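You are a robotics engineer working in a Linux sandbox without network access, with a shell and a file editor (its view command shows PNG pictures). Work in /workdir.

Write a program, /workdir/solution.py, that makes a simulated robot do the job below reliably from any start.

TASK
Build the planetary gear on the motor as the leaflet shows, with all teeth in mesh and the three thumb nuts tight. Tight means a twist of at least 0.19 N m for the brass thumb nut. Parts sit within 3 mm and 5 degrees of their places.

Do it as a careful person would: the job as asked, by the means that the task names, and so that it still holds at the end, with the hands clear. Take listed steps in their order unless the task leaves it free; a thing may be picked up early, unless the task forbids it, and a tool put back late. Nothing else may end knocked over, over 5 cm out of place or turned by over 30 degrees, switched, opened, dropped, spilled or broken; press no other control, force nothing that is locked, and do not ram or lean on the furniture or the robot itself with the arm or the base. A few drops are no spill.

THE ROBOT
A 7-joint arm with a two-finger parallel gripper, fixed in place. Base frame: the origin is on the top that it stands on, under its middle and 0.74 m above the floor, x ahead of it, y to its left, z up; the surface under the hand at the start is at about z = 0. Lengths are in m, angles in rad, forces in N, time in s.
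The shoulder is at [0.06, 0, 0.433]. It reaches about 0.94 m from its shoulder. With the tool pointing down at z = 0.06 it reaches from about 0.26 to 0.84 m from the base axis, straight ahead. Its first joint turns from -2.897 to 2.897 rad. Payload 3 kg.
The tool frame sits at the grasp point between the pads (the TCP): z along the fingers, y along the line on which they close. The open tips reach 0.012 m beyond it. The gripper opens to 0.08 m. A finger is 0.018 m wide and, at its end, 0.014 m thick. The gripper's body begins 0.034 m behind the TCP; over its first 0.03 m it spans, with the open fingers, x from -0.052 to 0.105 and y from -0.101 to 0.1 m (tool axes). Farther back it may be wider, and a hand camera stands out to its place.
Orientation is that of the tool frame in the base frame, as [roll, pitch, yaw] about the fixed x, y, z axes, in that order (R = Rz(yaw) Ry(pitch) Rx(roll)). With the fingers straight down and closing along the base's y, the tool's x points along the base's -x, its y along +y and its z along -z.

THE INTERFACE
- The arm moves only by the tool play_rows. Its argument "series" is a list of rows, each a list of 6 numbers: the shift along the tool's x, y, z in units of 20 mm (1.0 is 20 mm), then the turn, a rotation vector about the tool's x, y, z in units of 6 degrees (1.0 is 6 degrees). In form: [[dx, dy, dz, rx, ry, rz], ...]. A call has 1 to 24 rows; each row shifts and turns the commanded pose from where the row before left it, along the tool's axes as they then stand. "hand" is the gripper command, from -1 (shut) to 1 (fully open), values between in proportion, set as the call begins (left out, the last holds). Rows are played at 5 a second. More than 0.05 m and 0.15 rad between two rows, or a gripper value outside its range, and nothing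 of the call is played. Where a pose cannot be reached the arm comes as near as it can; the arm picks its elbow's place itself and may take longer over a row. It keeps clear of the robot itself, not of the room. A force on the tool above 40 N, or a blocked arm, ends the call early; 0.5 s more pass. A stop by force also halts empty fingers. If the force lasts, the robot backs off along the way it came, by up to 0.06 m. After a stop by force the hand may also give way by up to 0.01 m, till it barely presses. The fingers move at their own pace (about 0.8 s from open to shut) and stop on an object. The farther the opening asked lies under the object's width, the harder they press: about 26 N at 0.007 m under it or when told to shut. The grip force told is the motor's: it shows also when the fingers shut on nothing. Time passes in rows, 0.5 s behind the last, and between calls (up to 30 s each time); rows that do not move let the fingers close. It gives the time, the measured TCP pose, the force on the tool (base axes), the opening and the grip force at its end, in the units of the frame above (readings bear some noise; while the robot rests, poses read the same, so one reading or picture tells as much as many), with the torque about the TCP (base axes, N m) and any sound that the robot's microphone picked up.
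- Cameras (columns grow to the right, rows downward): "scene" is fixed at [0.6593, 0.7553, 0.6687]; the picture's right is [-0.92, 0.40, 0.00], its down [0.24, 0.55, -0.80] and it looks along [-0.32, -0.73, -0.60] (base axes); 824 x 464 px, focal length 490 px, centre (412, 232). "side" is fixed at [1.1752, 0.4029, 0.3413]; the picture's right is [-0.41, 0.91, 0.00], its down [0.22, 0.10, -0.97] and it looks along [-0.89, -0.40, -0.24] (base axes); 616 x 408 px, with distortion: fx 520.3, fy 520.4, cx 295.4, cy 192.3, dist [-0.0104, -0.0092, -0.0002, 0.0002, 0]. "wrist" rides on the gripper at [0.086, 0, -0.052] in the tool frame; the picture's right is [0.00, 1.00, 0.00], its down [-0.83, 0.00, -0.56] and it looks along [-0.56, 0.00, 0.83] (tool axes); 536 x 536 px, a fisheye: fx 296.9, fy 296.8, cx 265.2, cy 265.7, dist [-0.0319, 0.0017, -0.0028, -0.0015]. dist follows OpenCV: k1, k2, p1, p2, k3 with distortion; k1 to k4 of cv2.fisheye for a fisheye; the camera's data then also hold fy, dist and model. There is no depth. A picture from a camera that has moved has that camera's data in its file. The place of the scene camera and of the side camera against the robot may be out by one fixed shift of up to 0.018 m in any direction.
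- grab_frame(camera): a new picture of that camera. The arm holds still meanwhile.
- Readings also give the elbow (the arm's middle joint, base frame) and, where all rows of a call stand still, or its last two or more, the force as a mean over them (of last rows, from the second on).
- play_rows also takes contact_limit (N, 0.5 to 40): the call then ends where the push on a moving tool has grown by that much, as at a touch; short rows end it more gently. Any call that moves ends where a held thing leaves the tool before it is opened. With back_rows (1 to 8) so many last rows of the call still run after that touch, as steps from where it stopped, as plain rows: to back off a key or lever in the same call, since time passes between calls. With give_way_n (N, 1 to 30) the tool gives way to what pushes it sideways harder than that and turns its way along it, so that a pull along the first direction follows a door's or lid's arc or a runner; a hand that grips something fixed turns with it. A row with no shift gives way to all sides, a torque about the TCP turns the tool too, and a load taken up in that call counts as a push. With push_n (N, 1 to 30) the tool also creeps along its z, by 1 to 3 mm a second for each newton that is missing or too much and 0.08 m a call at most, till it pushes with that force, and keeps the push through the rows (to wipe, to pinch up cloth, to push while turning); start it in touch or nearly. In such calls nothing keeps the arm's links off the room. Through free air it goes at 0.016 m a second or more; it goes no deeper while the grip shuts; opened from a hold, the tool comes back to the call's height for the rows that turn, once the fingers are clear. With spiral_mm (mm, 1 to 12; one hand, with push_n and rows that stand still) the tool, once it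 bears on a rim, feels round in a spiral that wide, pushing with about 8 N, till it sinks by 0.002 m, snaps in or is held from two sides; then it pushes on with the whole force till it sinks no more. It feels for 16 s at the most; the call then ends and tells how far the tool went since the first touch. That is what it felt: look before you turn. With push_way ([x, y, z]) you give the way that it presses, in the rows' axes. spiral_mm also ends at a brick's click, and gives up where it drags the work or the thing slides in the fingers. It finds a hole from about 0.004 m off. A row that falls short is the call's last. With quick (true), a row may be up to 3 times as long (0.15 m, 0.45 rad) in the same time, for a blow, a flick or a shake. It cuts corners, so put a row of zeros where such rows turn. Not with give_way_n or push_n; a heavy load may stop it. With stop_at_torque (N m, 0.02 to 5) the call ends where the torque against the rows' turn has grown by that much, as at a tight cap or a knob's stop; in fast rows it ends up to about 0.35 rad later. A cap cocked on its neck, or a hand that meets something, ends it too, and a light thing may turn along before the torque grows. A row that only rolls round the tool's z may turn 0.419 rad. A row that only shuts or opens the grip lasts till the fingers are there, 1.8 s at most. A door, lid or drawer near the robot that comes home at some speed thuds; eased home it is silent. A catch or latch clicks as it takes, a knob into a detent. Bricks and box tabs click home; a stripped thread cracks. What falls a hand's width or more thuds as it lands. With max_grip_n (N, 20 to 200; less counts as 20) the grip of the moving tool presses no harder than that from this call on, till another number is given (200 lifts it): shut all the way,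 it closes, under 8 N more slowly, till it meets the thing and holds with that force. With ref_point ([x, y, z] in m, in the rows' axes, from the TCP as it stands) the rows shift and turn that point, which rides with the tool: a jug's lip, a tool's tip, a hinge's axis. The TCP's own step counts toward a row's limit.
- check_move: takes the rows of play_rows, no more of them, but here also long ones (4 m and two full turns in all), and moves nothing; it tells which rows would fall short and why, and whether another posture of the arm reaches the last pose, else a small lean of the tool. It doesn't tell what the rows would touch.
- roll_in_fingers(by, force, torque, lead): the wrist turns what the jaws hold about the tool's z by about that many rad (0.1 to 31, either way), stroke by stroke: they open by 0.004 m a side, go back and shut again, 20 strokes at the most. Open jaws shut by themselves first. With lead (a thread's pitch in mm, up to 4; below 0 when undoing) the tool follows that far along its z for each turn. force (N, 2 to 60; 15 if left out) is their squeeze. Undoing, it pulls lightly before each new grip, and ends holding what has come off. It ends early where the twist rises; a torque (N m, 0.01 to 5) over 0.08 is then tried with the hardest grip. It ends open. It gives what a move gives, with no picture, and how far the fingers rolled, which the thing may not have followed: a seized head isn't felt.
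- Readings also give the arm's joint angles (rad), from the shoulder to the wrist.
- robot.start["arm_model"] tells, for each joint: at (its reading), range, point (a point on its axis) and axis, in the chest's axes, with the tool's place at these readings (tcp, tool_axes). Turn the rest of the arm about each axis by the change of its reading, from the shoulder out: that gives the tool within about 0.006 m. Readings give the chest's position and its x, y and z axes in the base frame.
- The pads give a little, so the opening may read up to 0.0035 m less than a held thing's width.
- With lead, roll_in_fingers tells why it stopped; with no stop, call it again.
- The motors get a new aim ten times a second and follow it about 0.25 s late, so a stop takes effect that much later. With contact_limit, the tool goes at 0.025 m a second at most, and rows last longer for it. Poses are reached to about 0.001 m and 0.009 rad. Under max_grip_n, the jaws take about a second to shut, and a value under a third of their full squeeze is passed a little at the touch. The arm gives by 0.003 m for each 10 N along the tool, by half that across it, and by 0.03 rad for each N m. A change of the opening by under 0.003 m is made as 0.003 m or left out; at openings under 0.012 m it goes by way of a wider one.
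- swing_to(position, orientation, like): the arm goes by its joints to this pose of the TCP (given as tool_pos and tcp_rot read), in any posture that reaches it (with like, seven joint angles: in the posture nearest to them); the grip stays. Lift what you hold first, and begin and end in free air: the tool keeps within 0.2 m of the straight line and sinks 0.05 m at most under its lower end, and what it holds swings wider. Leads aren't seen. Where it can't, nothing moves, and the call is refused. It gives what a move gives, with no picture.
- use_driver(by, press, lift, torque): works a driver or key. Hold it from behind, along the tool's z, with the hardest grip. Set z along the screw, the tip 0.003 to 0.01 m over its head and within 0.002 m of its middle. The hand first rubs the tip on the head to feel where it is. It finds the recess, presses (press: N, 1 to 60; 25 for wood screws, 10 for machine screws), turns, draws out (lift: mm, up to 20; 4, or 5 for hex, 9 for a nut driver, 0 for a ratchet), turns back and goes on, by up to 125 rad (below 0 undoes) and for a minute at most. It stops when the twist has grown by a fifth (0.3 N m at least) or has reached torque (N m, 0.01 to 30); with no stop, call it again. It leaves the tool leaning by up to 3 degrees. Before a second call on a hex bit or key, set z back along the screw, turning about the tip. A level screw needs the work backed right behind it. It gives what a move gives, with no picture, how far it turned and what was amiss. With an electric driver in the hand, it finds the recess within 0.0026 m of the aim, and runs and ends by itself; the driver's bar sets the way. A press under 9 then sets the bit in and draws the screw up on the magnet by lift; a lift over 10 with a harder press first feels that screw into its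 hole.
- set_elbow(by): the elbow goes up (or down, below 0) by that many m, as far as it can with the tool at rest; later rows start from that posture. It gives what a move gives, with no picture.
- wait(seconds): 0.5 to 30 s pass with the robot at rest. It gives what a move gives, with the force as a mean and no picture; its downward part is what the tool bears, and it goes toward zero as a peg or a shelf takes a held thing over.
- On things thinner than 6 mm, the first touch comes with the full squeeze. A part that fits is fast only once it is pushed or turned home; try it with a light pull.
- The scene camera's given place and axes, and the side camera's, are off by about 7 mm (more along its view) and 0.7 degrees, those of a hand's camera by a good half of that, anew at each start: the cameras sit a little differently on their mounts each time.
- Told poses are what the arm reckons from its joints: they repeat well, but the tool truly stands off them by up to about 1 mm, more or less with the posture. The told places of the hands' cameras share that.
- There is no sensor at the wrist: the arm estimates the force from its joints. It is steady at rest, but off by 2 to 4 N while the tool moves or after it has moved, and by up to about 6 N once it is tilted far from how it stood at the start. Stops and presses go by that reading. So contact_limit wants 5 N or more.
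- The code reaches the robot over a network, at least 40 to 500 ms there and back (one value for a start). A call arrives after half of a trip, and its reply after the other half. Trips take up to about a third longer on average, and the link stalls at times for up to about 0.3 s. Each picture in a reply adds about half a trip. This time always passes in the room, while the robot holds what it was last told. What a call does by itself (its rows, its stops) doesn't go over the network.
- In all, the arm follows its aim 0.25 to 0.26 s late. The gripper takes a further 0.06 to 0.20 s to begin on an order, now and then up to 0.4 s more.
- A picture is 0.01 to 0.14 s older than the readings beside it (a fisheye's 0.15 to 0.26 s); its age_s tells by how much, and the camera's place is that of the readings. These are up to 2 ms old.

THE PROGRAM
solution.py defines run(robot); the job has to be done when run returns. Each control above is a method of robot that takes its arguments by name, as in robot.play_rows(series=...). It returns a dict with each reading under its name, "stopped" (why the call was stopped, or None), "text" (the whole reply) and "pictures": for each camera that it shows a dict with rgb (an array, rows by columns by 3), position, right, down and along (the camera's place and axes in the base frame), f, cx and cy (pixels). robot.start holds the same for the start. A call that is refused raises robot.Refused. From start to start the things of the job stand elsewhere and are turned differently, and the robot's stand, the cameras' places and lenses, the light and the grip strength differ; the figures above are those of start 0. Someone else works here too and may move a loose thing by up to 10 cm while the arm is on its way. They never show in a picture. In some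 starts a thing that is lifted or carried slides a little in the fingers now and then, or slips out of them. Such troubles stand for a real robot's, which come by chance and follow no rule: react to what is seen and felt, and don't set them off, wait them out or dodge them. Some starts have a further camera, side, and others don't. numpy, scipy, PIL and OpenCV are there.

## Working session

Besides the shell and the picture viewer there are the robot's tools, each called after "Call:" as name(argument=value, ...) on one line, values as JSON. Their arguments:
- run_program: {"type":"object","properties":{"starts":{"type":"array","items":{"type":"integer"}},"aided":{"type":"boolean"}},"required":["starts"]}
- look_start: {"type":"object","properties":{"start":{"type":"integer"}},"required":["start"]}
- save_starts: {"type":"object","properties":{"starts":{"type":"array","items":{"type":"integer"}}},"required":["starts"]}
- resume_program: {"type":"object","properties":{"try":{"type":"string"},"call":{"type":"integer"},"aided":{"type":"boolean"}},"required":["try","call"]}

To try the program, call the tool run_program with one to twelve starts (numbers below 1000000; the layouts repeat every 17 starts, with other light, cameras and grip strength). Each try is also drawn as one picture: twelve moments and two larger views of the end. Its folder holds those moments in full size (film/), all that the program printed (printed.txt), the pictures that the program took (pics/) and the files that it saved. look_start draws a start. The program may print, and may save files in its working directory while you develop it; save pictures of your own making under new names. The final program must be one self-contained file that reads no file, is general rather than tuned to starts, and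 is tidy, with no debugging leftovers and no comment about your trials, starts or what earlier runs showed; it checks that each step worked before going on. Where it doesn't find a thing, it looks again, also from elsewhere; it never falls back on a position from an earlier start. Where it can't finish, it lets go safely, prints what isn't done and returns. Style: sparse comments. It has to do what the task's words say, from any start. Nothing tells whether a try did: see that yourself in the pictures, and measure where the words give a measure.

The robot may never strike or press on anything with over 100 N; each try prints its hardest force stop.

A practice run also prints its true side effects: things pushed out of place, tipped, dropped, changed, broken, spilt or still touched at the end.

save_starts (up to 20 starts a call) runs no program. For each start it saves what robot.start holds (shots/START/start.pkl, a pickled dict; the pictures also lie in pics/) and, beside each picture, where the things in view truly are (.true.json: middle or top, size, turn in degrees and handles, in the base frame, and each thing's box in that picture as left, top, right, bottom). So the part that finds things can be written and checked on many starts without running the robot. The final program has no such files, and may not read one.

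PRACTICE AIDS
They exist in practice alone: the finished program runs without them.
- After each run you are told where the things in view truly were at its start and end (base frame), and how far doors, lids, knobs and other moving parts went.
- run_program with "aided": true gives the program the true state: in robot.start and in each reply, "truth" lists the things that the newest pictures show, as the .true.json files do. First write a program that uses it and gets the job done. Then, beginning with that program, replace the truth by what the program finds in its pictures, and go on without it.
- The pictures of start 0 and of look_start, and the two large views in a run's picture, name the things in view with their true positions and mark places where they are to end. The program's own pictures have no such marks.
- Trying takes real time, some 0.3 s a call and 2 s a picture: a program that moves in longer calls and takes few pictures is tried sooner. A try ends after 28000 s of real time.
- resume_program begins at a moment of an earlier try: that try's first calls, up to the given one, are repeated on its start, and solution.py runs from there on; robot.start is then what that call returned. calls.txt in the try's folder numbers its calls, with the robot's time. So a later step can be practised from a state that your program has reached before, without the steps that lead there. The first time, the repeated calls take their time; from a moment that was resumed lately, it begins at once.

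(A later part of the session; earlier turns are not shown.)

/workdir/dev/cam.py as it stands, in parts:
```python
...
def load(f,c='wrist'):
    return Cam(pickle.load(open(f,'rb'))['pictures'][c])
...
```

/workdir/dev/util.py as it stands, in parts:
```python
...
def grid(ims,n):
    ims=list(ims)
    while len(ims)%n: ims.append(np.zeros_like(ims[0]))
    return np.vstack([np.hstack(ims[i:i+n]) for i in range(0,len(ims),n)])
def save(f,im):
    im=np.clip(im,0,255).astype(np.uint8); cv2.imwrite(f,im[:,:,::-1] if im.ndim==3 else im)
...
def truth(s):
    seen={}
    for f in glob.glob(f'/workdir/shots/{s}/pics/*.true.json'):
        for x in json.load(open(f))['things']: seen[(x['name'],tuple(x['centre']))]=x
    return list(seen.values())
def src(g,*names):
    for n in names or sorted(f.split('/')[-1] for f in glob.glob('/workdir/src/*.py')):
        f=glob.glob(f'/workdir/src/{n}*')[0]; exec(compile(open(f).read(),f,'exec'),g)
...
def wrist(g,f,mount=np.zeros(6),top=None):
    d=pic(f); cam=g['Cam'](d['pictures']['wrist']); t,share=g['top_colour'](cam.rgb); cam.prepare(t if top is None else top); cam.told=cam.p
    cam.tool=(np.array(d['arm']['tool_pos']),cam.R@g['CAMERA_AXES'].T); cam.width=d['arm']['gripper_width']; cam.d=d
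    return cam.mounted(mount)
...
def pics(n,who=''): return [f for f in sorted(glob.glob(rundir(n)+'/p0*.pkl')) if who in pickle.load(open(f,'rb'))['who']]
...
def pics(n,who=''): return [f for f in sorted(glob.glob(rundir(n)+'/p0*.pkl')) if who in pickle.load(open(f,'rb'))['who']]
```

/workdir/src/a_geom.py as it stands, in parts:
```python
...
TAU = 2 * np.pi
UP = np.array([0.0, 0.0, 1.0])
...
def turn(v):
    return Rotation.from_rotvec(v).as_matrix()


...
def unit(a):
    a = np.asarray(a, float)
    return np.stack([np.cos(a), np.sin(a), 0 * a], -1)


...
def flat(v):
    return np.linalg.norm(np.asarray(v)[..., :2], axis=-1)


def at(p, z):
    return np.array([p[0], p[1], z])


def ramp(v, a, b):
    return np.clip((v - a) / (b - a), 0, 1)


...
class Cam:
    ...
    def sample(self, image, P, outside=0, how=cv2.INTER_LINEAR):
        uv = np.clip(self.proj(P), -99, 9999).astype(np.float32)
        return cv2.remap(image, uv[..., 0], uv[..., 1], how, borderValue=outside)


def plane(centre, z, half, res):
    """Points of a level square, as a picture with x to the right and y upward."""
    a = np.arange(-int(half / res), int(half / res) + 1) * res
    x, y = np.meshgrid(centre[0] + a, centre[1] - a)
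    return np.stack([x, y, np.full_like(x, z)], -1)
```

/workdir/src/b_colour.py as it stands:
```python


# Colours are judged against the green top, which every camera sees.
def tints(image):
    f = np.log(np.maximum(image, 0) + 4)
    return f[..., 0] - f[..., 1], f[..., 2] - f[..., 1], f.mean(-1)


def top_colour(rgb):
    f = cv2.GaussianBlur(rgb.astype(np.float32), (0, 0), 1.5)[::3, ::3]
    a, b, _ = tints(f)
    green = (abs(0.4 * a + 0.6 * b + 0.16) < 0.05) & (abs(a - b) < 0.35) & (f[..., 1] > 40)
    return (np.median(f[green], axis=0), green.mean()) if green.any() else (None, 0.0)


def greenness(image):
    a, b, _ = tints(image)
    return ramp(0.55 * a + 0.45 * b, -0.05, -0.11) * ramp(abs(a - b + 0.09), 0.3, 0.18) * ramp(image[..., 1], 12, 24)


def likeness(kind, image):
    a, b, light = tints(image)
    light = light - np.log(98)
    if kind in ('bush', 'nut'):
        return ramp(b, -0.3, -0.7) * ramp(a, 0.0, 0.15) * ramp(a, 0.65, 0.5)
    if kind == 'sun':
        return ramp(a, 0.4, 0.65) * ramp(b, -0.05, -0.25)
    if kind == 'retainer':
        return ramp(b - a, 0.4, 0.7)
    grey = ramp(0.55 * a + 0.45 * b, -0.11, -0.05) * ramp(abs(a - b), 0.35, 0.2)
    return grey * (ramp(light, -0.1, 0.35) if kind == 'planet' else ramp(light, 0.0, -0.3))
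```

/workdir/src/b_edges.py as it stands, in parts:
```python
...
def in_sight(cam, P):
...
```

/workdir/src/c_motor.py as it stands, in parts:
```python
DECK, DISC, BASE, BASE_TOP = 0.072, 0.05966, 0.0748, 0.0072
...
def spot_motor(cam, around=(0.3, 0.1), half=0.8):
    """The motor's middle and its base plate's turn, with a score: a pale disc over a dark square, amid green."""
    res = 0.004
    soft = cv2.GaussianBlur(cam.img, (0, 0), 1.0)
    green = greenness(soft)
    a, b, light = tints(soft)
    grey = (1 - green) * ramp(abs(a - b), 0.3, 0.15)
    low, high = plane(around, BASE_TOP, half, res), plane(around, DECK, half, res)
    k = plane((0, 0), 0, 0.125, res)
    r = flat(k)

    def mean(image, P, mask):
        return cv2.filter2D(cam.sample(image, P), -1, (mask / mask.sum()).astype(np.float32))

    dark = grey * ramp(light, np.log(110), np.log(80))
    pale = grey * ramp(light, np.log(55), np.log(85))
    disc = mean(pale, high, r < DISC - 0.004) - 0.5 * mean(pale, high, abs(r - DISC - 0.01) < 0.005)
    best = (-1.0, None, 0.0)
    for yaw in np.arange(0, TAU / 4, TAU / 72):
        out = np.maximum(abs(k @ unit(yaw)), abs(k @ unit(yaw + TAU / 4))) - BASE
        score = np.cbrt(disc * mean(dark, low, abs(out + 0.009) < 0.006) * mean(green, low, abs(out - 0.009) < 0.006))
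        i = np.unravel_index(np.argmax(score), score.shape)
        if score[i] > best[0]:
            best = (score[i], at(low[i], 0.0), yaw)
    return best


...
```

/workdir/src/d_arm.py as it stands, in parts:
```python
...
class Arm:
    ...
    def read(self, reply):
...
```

View /workdir/dev/a.png

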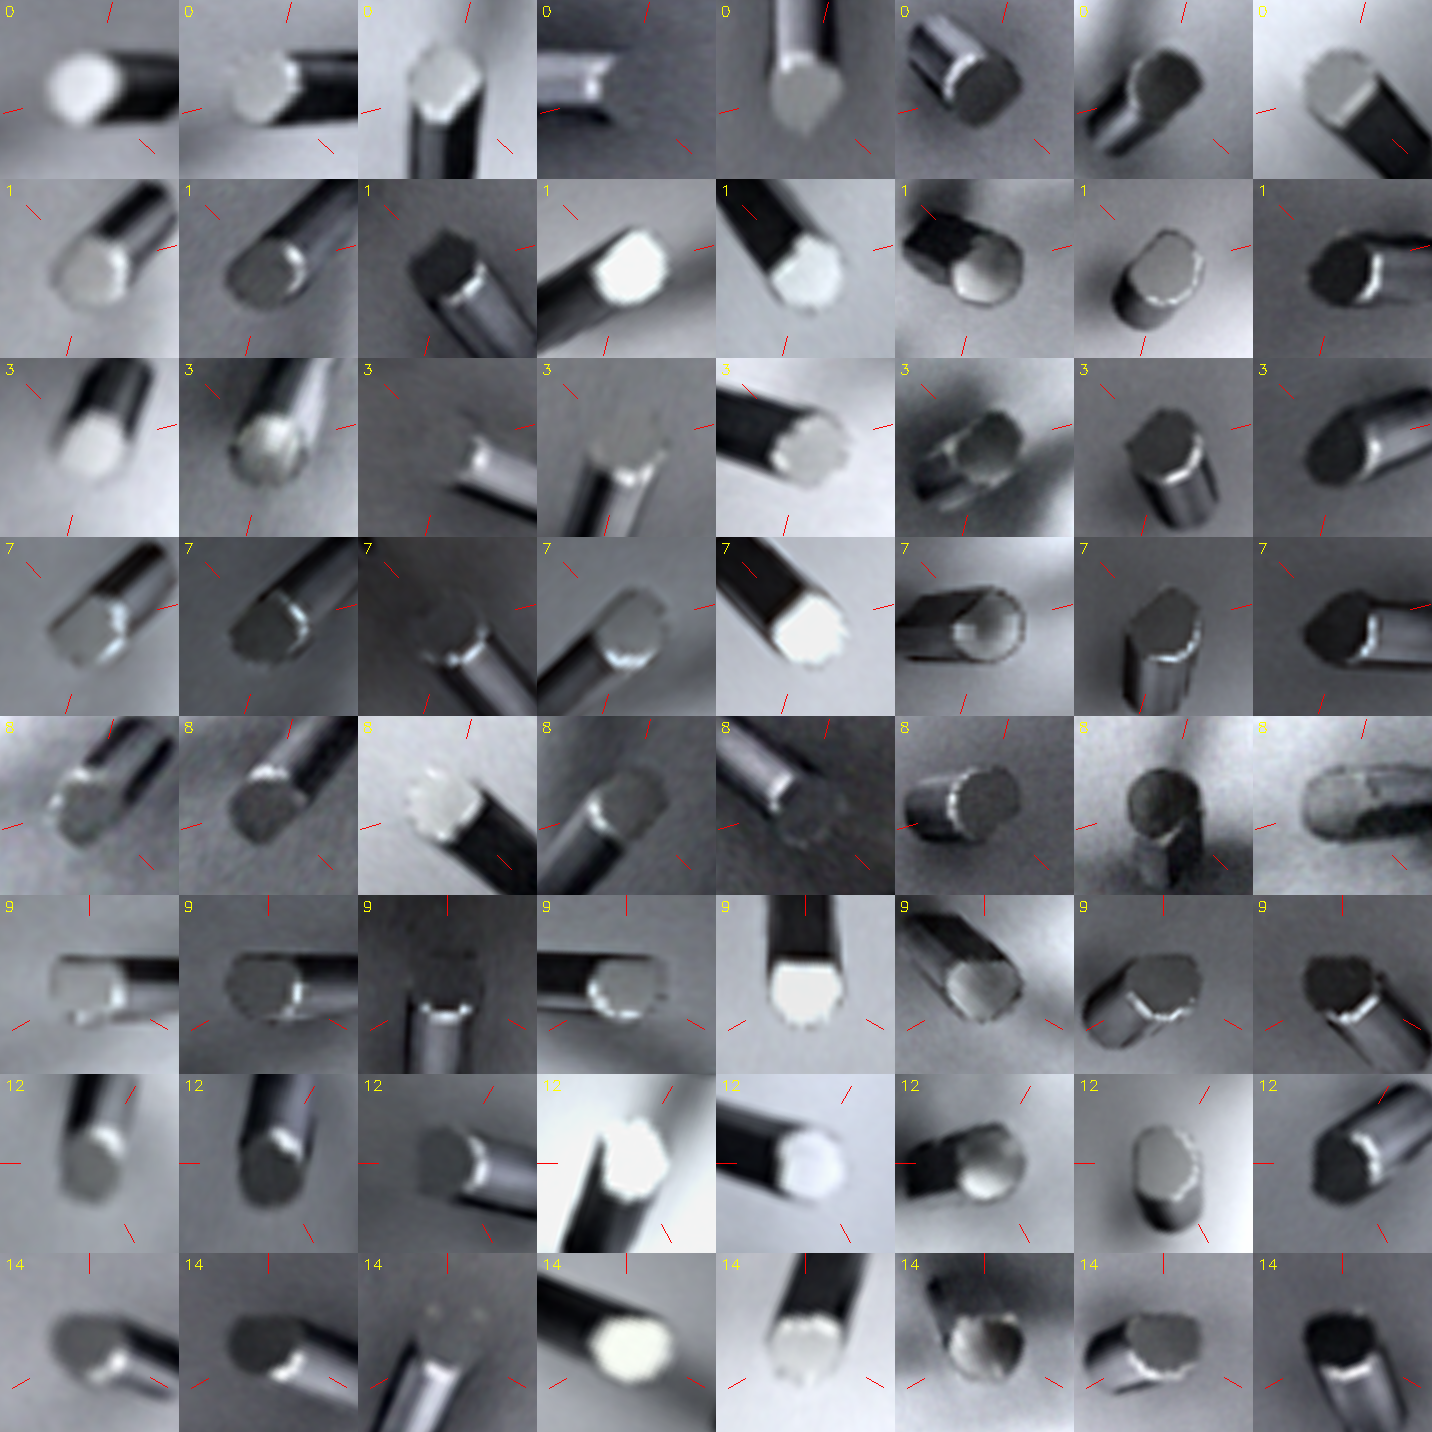

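```bash
cd /workdir; cat > src/e_room.py <<'E'


HEIGHT = dict(bush=0.019, sun=0.018, planet=0.018, ring=0.018, retainer=0.010, nut=0.014)
RADIUS = dict(bush=0.006, sun=0.0173, planet=0.0173, ring=0.056, retainer=0.056, nut=0.0125)
COUNT = dict(bush=3, sun=1, planet=3, ring=1, retainer=1, nut=3)
STAND = np.array([-0.21, -0.135, 0.06]), np.array([0.14, 0.21, 0.10])
LEAFLET_HALF, LEAFLET_TOP, LEAFLET_LEAN = 0.21, 0.265, 0.468


class Part:
    def __init__(self, kind, p, yaw=0.0, weight=1.0):
        self.kind, self.p, self.yaw, self.weight = kind, at(p, 0.0), yaw, weight


def box_gap(P, low, high):
    out = np.maximum(low - P, P - high)
    return np.linalg.norm(np.maximum(out, 0), axis=-1) + np.minimum(out.max(-1), 0)


def drum_gap(P, centre, radius, top):
    a, b = flat(P - centre) - radius, P[..., 2] - top
    return np.hypot(np.maximum(a, 0), np.maximum(b, 0)) + np.minimum(np.maximum(a, b), 0)


def spot_leaflet(cams, around):
    """The middle of the leaflet's lower edge and the way it leans, with a score."""
    res = 0.004
    P = plane(around, 0.0, 0.7, res)
    paper, green, views = np.zeros((3,) + P.shape[:2], np.float32)
    for cam in cams:
        soft = cv2.GaussianBlur(cam.img, (0, 0), 1.0)
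        seen = in_sight(cam, P)
        paper += seen * cam.sample(likeness('planet', soft), P)
        green += seen * cam.sample(greenness(soft), P)
        views += seen
    both = np.dstack([paper, green]) / np.maximum(views, 1)[..., None]
    n, span = len(P) // 2, int(2 * LEAFLET_HALF / res)
    best = (-1.0, None, 0.0)
    for back in np.radians(np.arange(0, 360, 1.5)):
        M = cv2.getRotationMatrix2D((n, n), -np.degrees(back), 1)
        turned = cv2.warpAffine(both, M, both.shape[:2])
        edge = np.roll(turned[..., 0], -1, 1) * np.roll(turned[..., 1], 1, 1)
        score = cv2.blur(edge, (1, span)) * 1.5 - cv2.blur(edge, (1, span + 12)) * 0.5
        _, value, _, (j, i) = cv2.minMaxLoc(score)
        if value > best[0]:
            best = (value, at(around, 0) + res * ((j - n) * unit(back) + (n - i) * unit(back + TAU / 4)), back)
    return best


class Room:
    """What stands on the top, and how far points are from it."""

    def __init__(self, motor, motor_yaw, leaflet, leaflet_back):
        self.motor, self.motor_axes = motor, turn(motor_yaw * UP)
        self.leaflet, self.leaflet_axes = leaflet, turn(leaflet_back * UP)
        self.parts = []

    def leaflet_gap(self, P):
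        Q = (P - self.leaflet) @ self.leaflet_axes
        front = Q[..., 2] * np.sin(LEAFLET_LEAN) - Q[..., 0] * np.cos(LEAFLET_LEAN)
        sheet = np.maximum(np.maximum(front, abs(Q[..., 1]) - LEAFLET_HALF - 0.01), Q[..., 2] - LEAFLET_TOP)
        return np.minimum(sheet, 0.2 - Q[..., 0])

    def motor_gap(self, P):
        base = box_gap((P - self.motor) @ self.motor_axes, np.array([-BASE, -BASE, -1]), np.array([BASE, BASE, 0.01]))
        return np.minimum.reduce([base, drum_gap(P, self.motor, 0.06, 0.101), drum_gap(P, self.motor, 0.043, 0.117)])

    def stand_gap(self, P):
        return np.minimum(box_gap(P, *STAND), drum_gap(P, np.array([-0.035, 0.035, 0]), 0.125, 0.1))

    def hides(self, cam, P):
        """Whether the motor, the leaflet or the robot's stand lies before or at these points."""
        hidden = np.zeros(P.shape[:-1], bool)
        for z in (0.0, 0.02, 0.045, 0.07, 0.1):
            Q = P + (cam.p - P) * (np.maximum(z - P[..., 2], 0) / (cam.p[2] - P[..., 2]))[..., None]
            hidden |= (self.motor_gap(Q) < 0.002) | (self.leaflet_gap(Q) < 0.004) | (self.stand_gap(Q) < 0.004)
        return hidden


def spot_parts(cam, room, around, half):
    """The loose parts in one picture: patches of their colour and width, amid green."""
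    res = 0.002 if half > 0.2 else 0.001
    P = plane(around, 0.010, half, res)
    coarse = P[1::3, 1::3]
    seen = (in_sight(cam, coarse) & ~room.hides(cam, coarse) & (flat(coarse - cam.p) < 1.9 * cam.p[2]))
    seen = cv2.resize(seen.astype(np.uint8), P.shape[:2], interpolation=cv2.INTER_NEAREST) > 0
    image = cam.sample(cv2.GaussianBlur(cam.img, (0, 0), 0.6), P)
    green = greenness(image)
    parts = []
    for colour in ('nut', 'sun', 'planet', 'ring', 'retainer'):
        mask = cv2.morphologyEx(((likeness(colour, image) > 0.4) & seen).astype(np.uint8), cv2.MORPH_CLOSE, np.ones((3, 3)))
        for outline in cv2.findContours(mask, cv2.RETR_EXTERNAL, cv2.CHAIN_APPROX_NONE)[0]:
            if len(outline) < 0.02 / res:
                continue
            hull = cv2.convexHull(outline)
            _, sides, _ = cv2.minAreaRect(hull)
            width, length = (min(sides) + 1) * res, (max(sides) + 1) * res
            kind = 'bush' if colour == 'nut' and width < 0.0195 else colour
            size = width / RADIUS[kind] / 2
            if not 0.72 < size < 1.3 + 0.002 / RADIUS[kind] or length > 2.2 * RADIUS[kind] + 0.034:
                continue
            m = cv2.moments(hull)
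            j, i = m['m10'] / m['m00'], m['m01'] / m['m00']
            p = P[0, 0] + res * np.array([j, -i, 0])
            if kind == 'planet':
                p += (cam.p - p) * 0.006 / cam.p[2]
            spokes = hull[:, 0] - [j, i]
            rim = np.int32([j, i] + spokes * (1 + 0.006 / res / (flat(spokes)[:, None] + 1e-6)) + 0.5)
            if rim.min() < 0 or rim.max() >= len(P):
                continue
            open_rim = seen[rim[:, 1], rim[:, 0]]
            amid = (green[rim[:, 1], rim[:, 0]] * open_rim).mean()
            hollow = green[int(i), int(j)] > 0.5 or kind != 'ring'
            if amid > 0.45 and hollow:
                parts.append(Part(kind, p, weight=amid * open_rim.mean() ** 2 / np.linalg.norm(cam.p - p) ** 2))
    return parts


def merged(sightings):
    """One part for each place where several pictures agree, the best supported first."""
    groups = []
    for part in sorted(sightings, key=lambda s: -s.weight):
        group = next((g for g in groups if flat(g[0].p - part.p) < 0.018), None)
        groups.append([part]) if group is None else group.append(part)
    parts = []
    for group in groups:
        kind = max(COUNT, key=lambda k: sum(s.weight for s in group if s.kind == k))
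        weights = np.array([s.weight * (s.kind == kind) for s in group])
        parts.append(Part(kind, weights @ [s.p for s in group] / weights.sum(), weight=weights.sum()))
    return sorted(parts, key=lambda s: -s.weight)
E
cd dev; cat >> util.py <<'E'
KIND={'brass bush':'bush','brass thumb nut':'nut','sun gear':'sun','planet gear':'planet','ring gear':'ring','retainer':'retainer','leaflet':'leaflet'}
def layout(s):
    T=[]
    for t in truth(s%17)+truth(s%17+17):
        if not any(KIND[t['name']]==k and np.linalg.norm(np.array(t['centre'][:2])-p[:2])<0.006 for k,p,_ in T): T.append((KIND[t['name']],np.array(t['centre']),np.radians(t['yaw'])))
    return T
E
cat > t.py <<'E'
from util import *
import time
src(globals())
res=pickle.load(open('cal9.pkl','rb')); ims=[]
for s,(c,yaw,pa,h) in res.items():
    t=time.time()
    cams=[wrist(globals(),f,h) for f in pics(f'9_{s}')[:4]]
    sc,p,back=spot_leaflet(cams,c); T=layout(s)
    print(s,'leaflet',round(sc,2),(p+unit(back)*0.0965).round(3),np.degrees(back-TAU/4).round(1),[(q,np.degrees(y)) for k,q,y in T if k=='leaflet'],round(time.time()-t,1))
    room=Room(c,yaw,p,back); t=time.time()
    S=[x for cam in cams for x in spot_parts(cam,room,c,0.65)]
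    out=[]
    for x in merged(S):
        k,q,_=min(T,key=lambda u:flat(u[1]-x.p)); n=sum(flat(y.p-x.p)<0.018 and y.kind==x.kind for y in S)
        out.append(f'{x.kind}{"" if k==x.kind else "!!"+k}:{flat(q-x.p)*1000:.0f}/{n}/{x.weight:.1f}')
    print('   ',len(out),*out,round(time.time()-t,1))
E
python3 t.py
```

```text
0 leaflet 0.84 [ 0.643 -0.211  0.   ] 228.0 [(array([ 0.637, -0.213,  0.133]), np.float64(-131.0))] 3.9
    11 planet:1/4/22.7 nut:1/4/22.4 ring:2/3/13.4 nut:2/3/12.7 planet:1/3/12.5 bush:2/2/9.3 sun:1/3/8.6 nut:2/3/7.2 retainer:10/2/6.1 bush:2/1/4.8 planet:3/2/2.6 3.9
1 leaflet 0.58 [0.106 0.468 0.   ] 48.0 [(array([0.101, 0.458, 0.133]), np.float64(47.0))] 3.3
    9 planet:1/4/21.4 ring:1/4/19.0 nut:2/3/15.9 nut:1/4/15.2 nut:1/3/14.7 planet:2/3/9.4 bush:2/2/8.0 retainer:14/2/6.1 planet:4/2/4.7 3.5
3 leaflet 0.86 [-0.466  0.431  0.   ] 0.0 [(array([-0.083,  0.561,  0.133]), np.float64(49.0))] 3.4
    4 ring:2/4/18.3 retainer:12/3/11.2 nut:2/3/9.5 nut:2/2/7.3 3.2
7 leaflet 0.78 [0.175 0.441 0.   ] 45.0 [(array([0.169, 0.433, 0.133]), np.float64(45.0))] 3.6
    9 planet:1/4/23.1 planet:3/4/21.5 ring:2/4/17.9 nut:3/3/11.5 nut:2/3/11.2 retainer:8/3/8.9 planet:4/3/8.2 nut:4/3/7.5 sun:2/1/4.8 3.4
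8 leaflet 0.88 [0.723 0.305 0.   ] 216.0 [(array([0.718, 0.305, 0.133]), np.float64(-144.0))] 3.6
    11 nut:0/4/21.1 nut:1/4/19.9 nut:1/4/19.1 ring:1/4/18.2 planet:1/4/17.0 sun:0/4/16.8 retainer:9/3/13.9 bush:3/2/7.6 planet:2/3/7.1 planet:2/2/5.1 bush:2/1/5.0 3.6
9 leaflet 0.65 [0.386 0.316 0.   ] -1.5 [(array([0.38 , 0.312, 0.133]), np.float64(-2.0))] 4.0
    9 ring:1/4/22.0 nut:1/4/21.1 planet:2/4/19.8 planet:1/4/16.5 nut:1/3/13.2 planet:3/3/10.6 nut!!sun:1/3/8.4 retainer:9/2/6.6 nut:1/2/4.1 3.7
12 leaflet 0.75 [-0.142  0.447  0.   ] 87.0 [(array([-0.14 ,  0.442,  0.133]), np.float64(87.0))] 3.9
    10 planet:3/4/18.9 ring:2/3/13.6 nut:1/3/11.5 retainer:12/3/10.0 planet:4/3/8.1 nut:2/2/7.3 bush:3/1/5.7 planet:4/2/4.8 nut:3/2/4.6 sun:1/1/3.6 4.3
14 leaflet 0.69 [0.474 0.153 0.   ] -1.5 [] 3.5
    9 planet:1/4/22.3 planet:1/4/21.7 nut:1/4/21.0 retainer:10/4/18.2 planet:0/4/13.1 nut:1/2/11.5 sun:1/3/7.9 ring:2/2/6.8 bush!!nut:1/2/3.2 3.7
```

```bash
cd /workdir/dev; cat > t2.py <<'E'
from util import *
src(globals())
res=pickle.load(open('cal9.pkl','rb')); ims=[]
for s in (1,7,9,12,14):
    c,yaw,pa,h=res[s]
    cams=[wrist(globals(),f,h) for f in pics(f'9_{s}')[:4]]
    for kind in ('bush','sun','nut'):
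        q=[q for k,q,_ in layout(s) if k==kind][0]
        for cam in cams[:4]:
            im=cam.sample(cv2.GaussianBlur(cam.img,(0,0),0.6),plane(q,0.01,0.03,0.001)); a,b,l=tints(im)
            L=np.dstack([likeness('sun',im),likeness('nut',im),likeness('planet',im)])*255
            ims.append(cv2.resize(np.vstack([im*1.3,L]),None,fx=2,fy=2,interpolation=cv2.INTER_NEAREST))
            m=np.zeros(a.shape,bool); m[26:35,26:35]=1
            if cam is cams[1] or cam is cams[2]: print(s,kind,np.median(a[m]).round(2),np.median(b[m]).round(2),np.exp(np.median(l[m])).round(),end=' | ')
    print()
save('a.png',grid(ims,12))
E
python3 t2.py
```

```text
1 bush 0.08 -0.66 66.0 | 1 bush -0.01 -0.28 117.0 | 1 sun 0.51 -0.45 94.0 | 1 sun 0.54 -0.48 102.0 | 1 nut 0.02 -0.58 169.0 | 1 nut 0.21 -0.8 68.0 | 
7 bush 0.02 -0.43 102.0 | 7 bush 0.11 -0.61 61.0 | 7 sun 0.48 -0.41 105.0 | 7 sun 0.52 -0.44 76.0 | 7 nut -0.0 -0.33 182.0 | 7 nut 0.2 -0.78 62.0 | 
9 bush -0.02 -0.78 50.0 | 9 bush 0.03 -0.73 52.0 | 9 sun 0.5 -0.47 97.0 | 9 sun 0.55 -0.58 92.0 | 9 nut 0.16 -0.7 57.0 | 9 nut 0.18 -0.71 58.0 | 
12 bush -0.0 -0.36 92.0 | 12 bush 0.1 -0.63 70.0 | 12 sun 0.49 -0.41 97.0 | 12 sun 0.55 -0.53 95.0 | 12 nut 0.13 -0.7 115.0 | 12 nut -0.0 -0.23 161.0 | 
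14 bush 0.07 -0.59 106.0 | 14 bush 0.16 -0.6 94.0 | 14 sun 0.0 0.0 4.0 | 14 sun 0.58 -0.6 77.0 | 14 nut 0.03 -0.6 165.0 | 14 nut 0.21 -0.79 96.0 | 
```

View /workdir/dev/a.png

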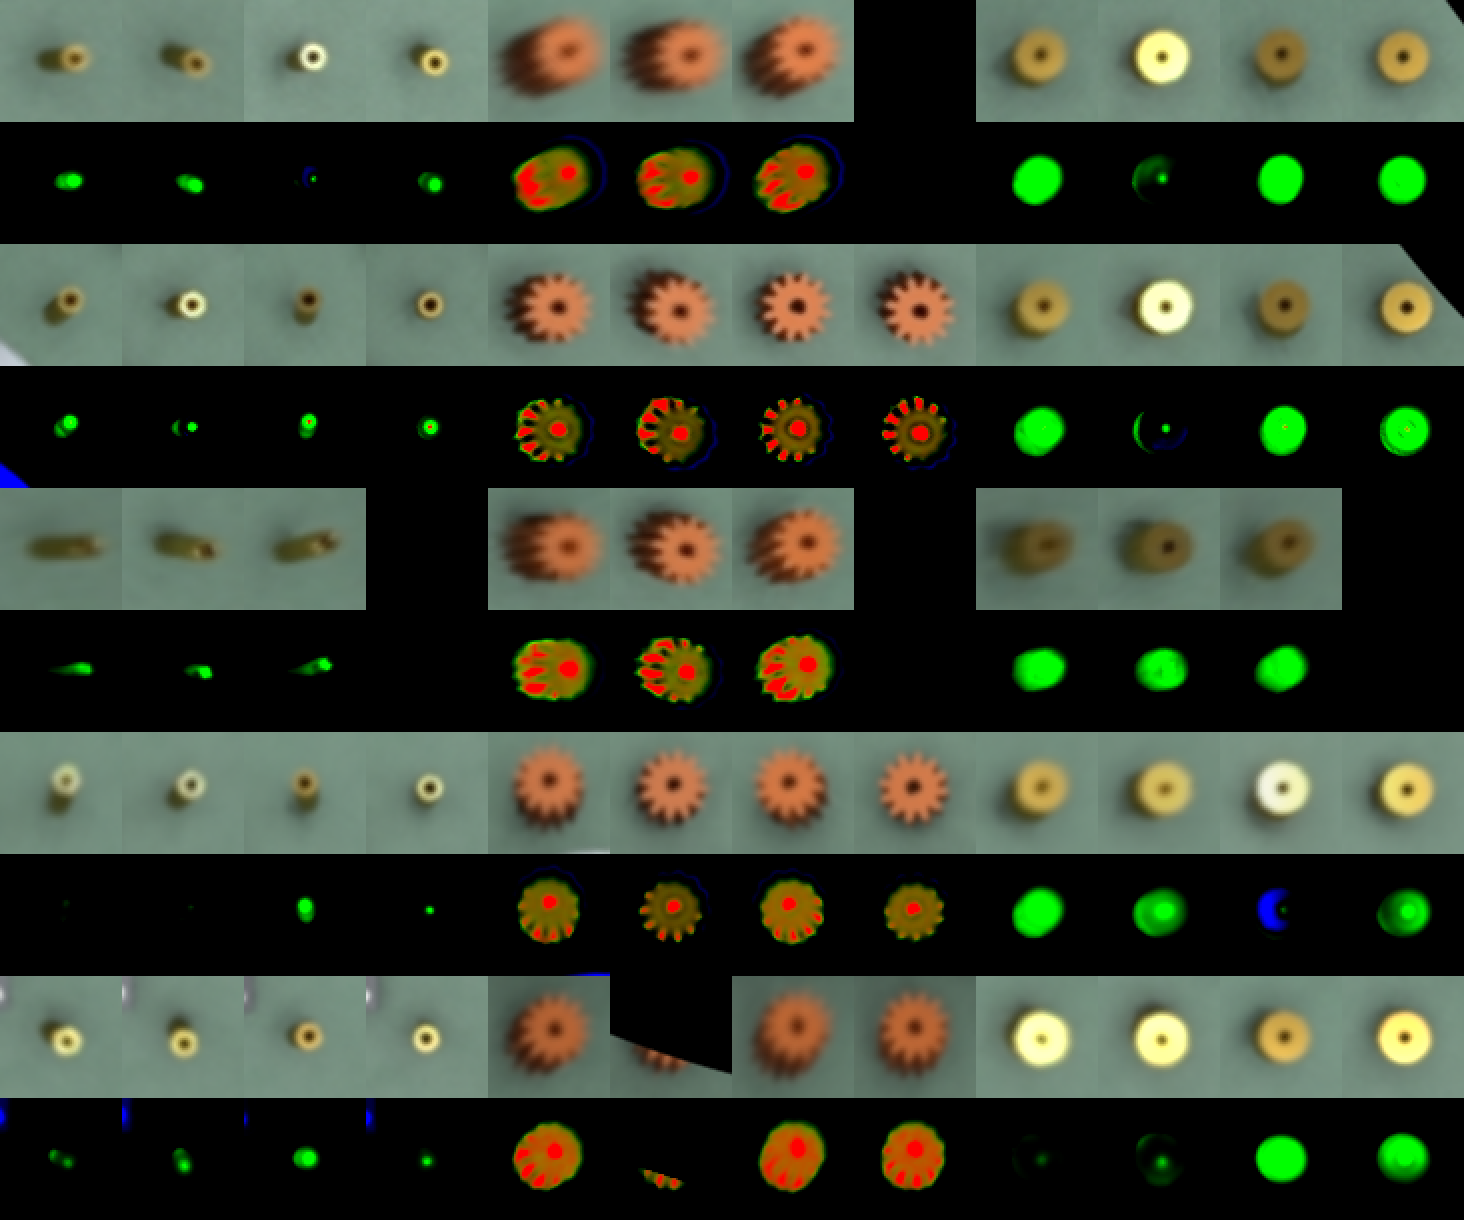

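```bash
cd /workdir; python3 - <<'E'
s=open('/workdir/src/b_colour.py').read()
s=s[:s.index("def greenness")]+'''def greenness(image):
    a, b, _ = tints(image)
    return ramp(np.hypot(a + 0.2, b + 0.115), 0.15, 0.07)


def greyness(image):
    a, b, _ = tints(image)
    return (1 - greenness(image)) * ramp(abs(a - b), 0.3, 0.15)
'''
open('/workdir/src/b_colour.py','w').write(s)
s=open('/workdir/src/c_motor.py').read()
s=s.replace('''    green = greenness(soft)
    a, b, light = tints(soft)
    grey = (1 - green) * ramp(abs(a - b), 0.3, 0.15)
''','''    green, grey, light = greenness(soft), greyness(soft), soft.mean(2)
''').replace("ramp(light, np.log(110), np.log(80))","ramp(light, 106, 76)").replace("ramp(light, np.log(55), np.log(85))","ramp(light, 51, 81)")
open('/workdir/src/c_motor.py','w').write(s)
s=open('/workdir/src/e_room.py').read()
s=s.replace("cam.sample(likeness('planet', soft), P)","cam.sample(greyness(soft) * ramp(soft.mean(2), 90, 130), P)")
s=s.replace('''        score = cv2.blur(edge, (1, span)) * 1.5 - cv2.blur(edge, (1, span + 12)) * 0.5
        _, value, _, (j, i) = cv2.minMaxLoc(score)
        if value > best[0]:
            best = (value, at(around, 0) + res * ((j - n) * unit(back) + (n - i) * unit(back + TAU / 4)), back)''','''        score = 3 * cv2.blur(edge, (1, span)) - 2 * cv2.blur(edge, (1, span * 3 // 2))
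        _, value, _, (j, i) = cv2.minMaxLoc(score[n - 70:n + 71, n + 20:n + 100])
        if value > best[0]:
            best = (value, at(around, 0) + res * ((j + 19) * unit(back) + (70 - i) * unit(back + TAU / 4)), back)''')
s=s.replace("score = 3 * cv2.blur(edge, (1, span)) - 2 * cv2.blur(edge, (1, span * 3 // 2))","score = 2 * cv2.blur(edge, (1, span)) - 1.5 * cv2.blur(edge, (1, span * 3 // 2))")
old=s[s.index("def spot_parts"):s.index("def merged")]
new='''def kind_of(pixels, width, length, hollow):
    a, b, light = (np.median(v) for v in tints(pixels))
    if b - a > 0.25:
        return 'retainer' if 0.075 < width < 0.115 and length < 0.135 else None
    if width > 0.095:
        return 'ring' if hollow and length < 0.15 and light < np.log(100) and abs(a - b) < 0.25 else None
    if width > 0.044 or length > width + 0.036 or length < 0.009:
        return None
    if a > 0.33:
        return 'sun' if width > 0.026 and b < -0.2 else None
    if a - b > 0.2 or light > np.log(150) and width < 0.029:
        return 'bush' if width < 0.0205 else 'nut' if width < 0.034 else None
    return 'planet' if width > 0.028 and np.percentile(pixels.mean(1), 80) > 95 else None


def spot_parts(cam, room, around, half):
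    """The loose parts in one picture: patches amid the green, told apart by size and colour."""
    res = 0.002 if half > 0.2 else 0.001
    P = plane(around, 0.009, half, res)
    coarse = P[1::3, 1::3]
    seen = in_sight(cam, coarse) & ~room.hides(cam, coarse) & (flat(coarse - cam.p) < 1.9 * cam.p[2])
    seen = cv2.resize(seen.astype(np.uint8), P.shape[:2], interpolation=cv2.INTER_NEAREST) > 0
    image = cam.sample(cv2.GaussianBlur(cam.img, (0, 0), 0.7), P)
    a, b, _ = tints(image)
    green = greenness(image)
    other = seen & (green < 0.4)
    parts = []
    for mask in (other, other & (a - b > 0.2), other & (a - b < 0.2)):
        count, labels, boxes, _ = cv2.connectedComponentsWithStats(mask.astype(np.uint8))
        for k in range(1, count):
            left, top, wide, high, area = boxes[k]
            if area * res ** 2 < 7e-5 or max(wide, high) * res > 0.16:
                continue
            i, j = np.nonzero(labels[top:top + high, left:left + wide] == k)
            i, j = i + top, j + left
            hull = cv2.convexHull(np.c_[j, i].astype(np.int32))
            width, length = sorted((np.array(cv2.minAreaRect(hull)[1]) + 0.5) * res)
            m = cv2.moments(hull)
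            middle = np.array([m['m10'], m['m01']]) / max(m['m00'], 1e-9)
            spokes = hull[:, 0] - middle
            rim = np.int32(middle + spokes * (1 + 0.006 / res / (flat(spokes)[:, None] + 1e-6)) + 0.5)
            if m['m00'] < 1 or rim.min() < 0 or rim.max() >= len(P):
                continue
            kind = kind_of(image[i, j], width, length, area < 0.7 * m['m00'])
            amid = (green * seen)[rim[:, 1], rim[:, 0]].mean()
            p = P[0, 0] + res * np.array([middle[0], -middle[1], 0])
            if kind and amid > 0.55 and all(flat(p - s.p) > RADIUS[s.kind] or s.kind == 'ring' != kind for s in parts):
                parts.append(Part(kind, p, weight=amid ** 3 / np.linalg.norm(cam.p - p) ** 2))
    return parts


'''
s=s.replace(old,new)
open('/workdir/src/e_room.py','w').write(s)
E
cd dev; python3 t.py
```

```text
0 leaflet 0.76 [ 0.64  -0.208  0.   ] 228.0 [(array([ 0.637, -0.213,  0.133]), np.float64(-131.0))] 4.4
    12 bush:2/4/22.7 nut:1/4/22.2 bush:2/4/21.9 bush:2/4/20.3 planet:2/4/19.5 nut:3/4/17.7 sun:1/4/16.5 ring:3/3/13.4 planet:3/3/13.0 nut:2/3/7.7 retainer:8/2/6.1 planet:5/2/3.5 3.7
1 leaflet 0.52 [0.109 0.465 0.   ] 48.0 [(array([0.101, 0.458, 0.133]), np.float64(47.0))] 4.4
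    12 nut:2/4/21.3 planet:3/4/21.2 bush:1/4/21.1 nut:1/4/21.0 bush:3/4/20.7 bush:2/4/19.6 ring:1/4/18.1 nut:2/4/14.5 planet:4/3/11.3 retainer:12/2/6.1 planet:5/2/5.9 sun:5/2/5.6 3.6
3 leaflet 0.6 [-0.081  0.561  0.   ] 49.5 [(array([-0.083,  0.561,  0.133]), np.float64(49.0))] 5.1
    12 sun:1/4/20.8 ring:2/4/18.0 nut:3/4/17.5 bush:2/4/14.2 nut:3/3/11.5 bush:2/3/11.4 retainer:10/3/11.2 nut:2/3/10.2 bush:3/3/10.1 planet:4/3/9.1 planet:4/3/9.0 planet:2/2/4.6 3.8
7 leaflet 0.73 [0.178 0.439 0.   ] 45.0 [(array([0.169, 0.433, 0.133]), np.float64(45.0))] 4.6
    12 planet:2/4/22.6 planet:2/4/21.4 sun:2/4/20.5 bush:3/4/20.4 ring:2/4/18.9 bush:2/4/18.8 nut:2/4/15.3 nut:3/3/12.0 planet:4/3/9.9 bush:3/3/9.7 retainer:6/3/9.5 nut:4/3/9.3 3.5
8 leaflet 0.81 [0.721 0.308 0.   ] 216.0 [(array([0.718, 0.305, 0.133]), np.float64(-144.0))] 4.6
    12 bush:2/4/22.6 bush:1/4/21.9 sun:1/4/21.7 nut:1/4/21.0 nut:1/4/19.5 nut:2/4/19.0 ring:2/4/17.6 planet:2/4/17.1 bush:2/4/16.5 retainer:9/3/13.8 planet:3/3/9.6 planet:5/2/5.9 3.6
9 leaflet 0.55 [0.385 0.312 0.   ] -1.5 [(array([0.38 , 0.312, 0.133]), np.float64(-2.0))] 4.0
    12 ring:1/4/21.9 nut:1/4/21.0 planet:3/4/19.5 planet:2/4/17.2 nut:2/4/16.4 planet:4/3/12.0 sun:4/3/10.8 bush:3/3/8.7 bush:3/3/8.2 bush:4/3/7.9 retainer:7/2/6.5 nut:1/2/5.3 3.9
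12 leaflet 0.7 [-0.138  0.447  0.   ] 87.0 [(array([-0.14 ,  0.442,  0.133]), np.float64(87.0))] 5.0
    12 bush:2/4/23.1 bush:2/4/21.1 bush:3/4/20.6 planet:4/4/20.1 nut:2/4/18.4 sun:3/4/18.4 retainer:10/4/13.6 ring:3/3/13.5 nut:4/3/10.4 planet:6/3/9.5 nut:3/2/7.5 planet:5/2/6.0 3.3
14 leaflet 0.64 [0.474 0.149 0.   ] -1.5 [] 5.1
    12 bush:1/4/23.0 planet:3/4/21.9 planet:2/4/21.6 nut:1/4/21.2 nut:2/4/20.8 bush:1/4/19.8 retainer:9/4/18.1 planet:2/4/14.8 sun:2/3/13.3 bush:2/3/11.3 ring:3/2/6.8 nut:1/2/5.3 3.4
```

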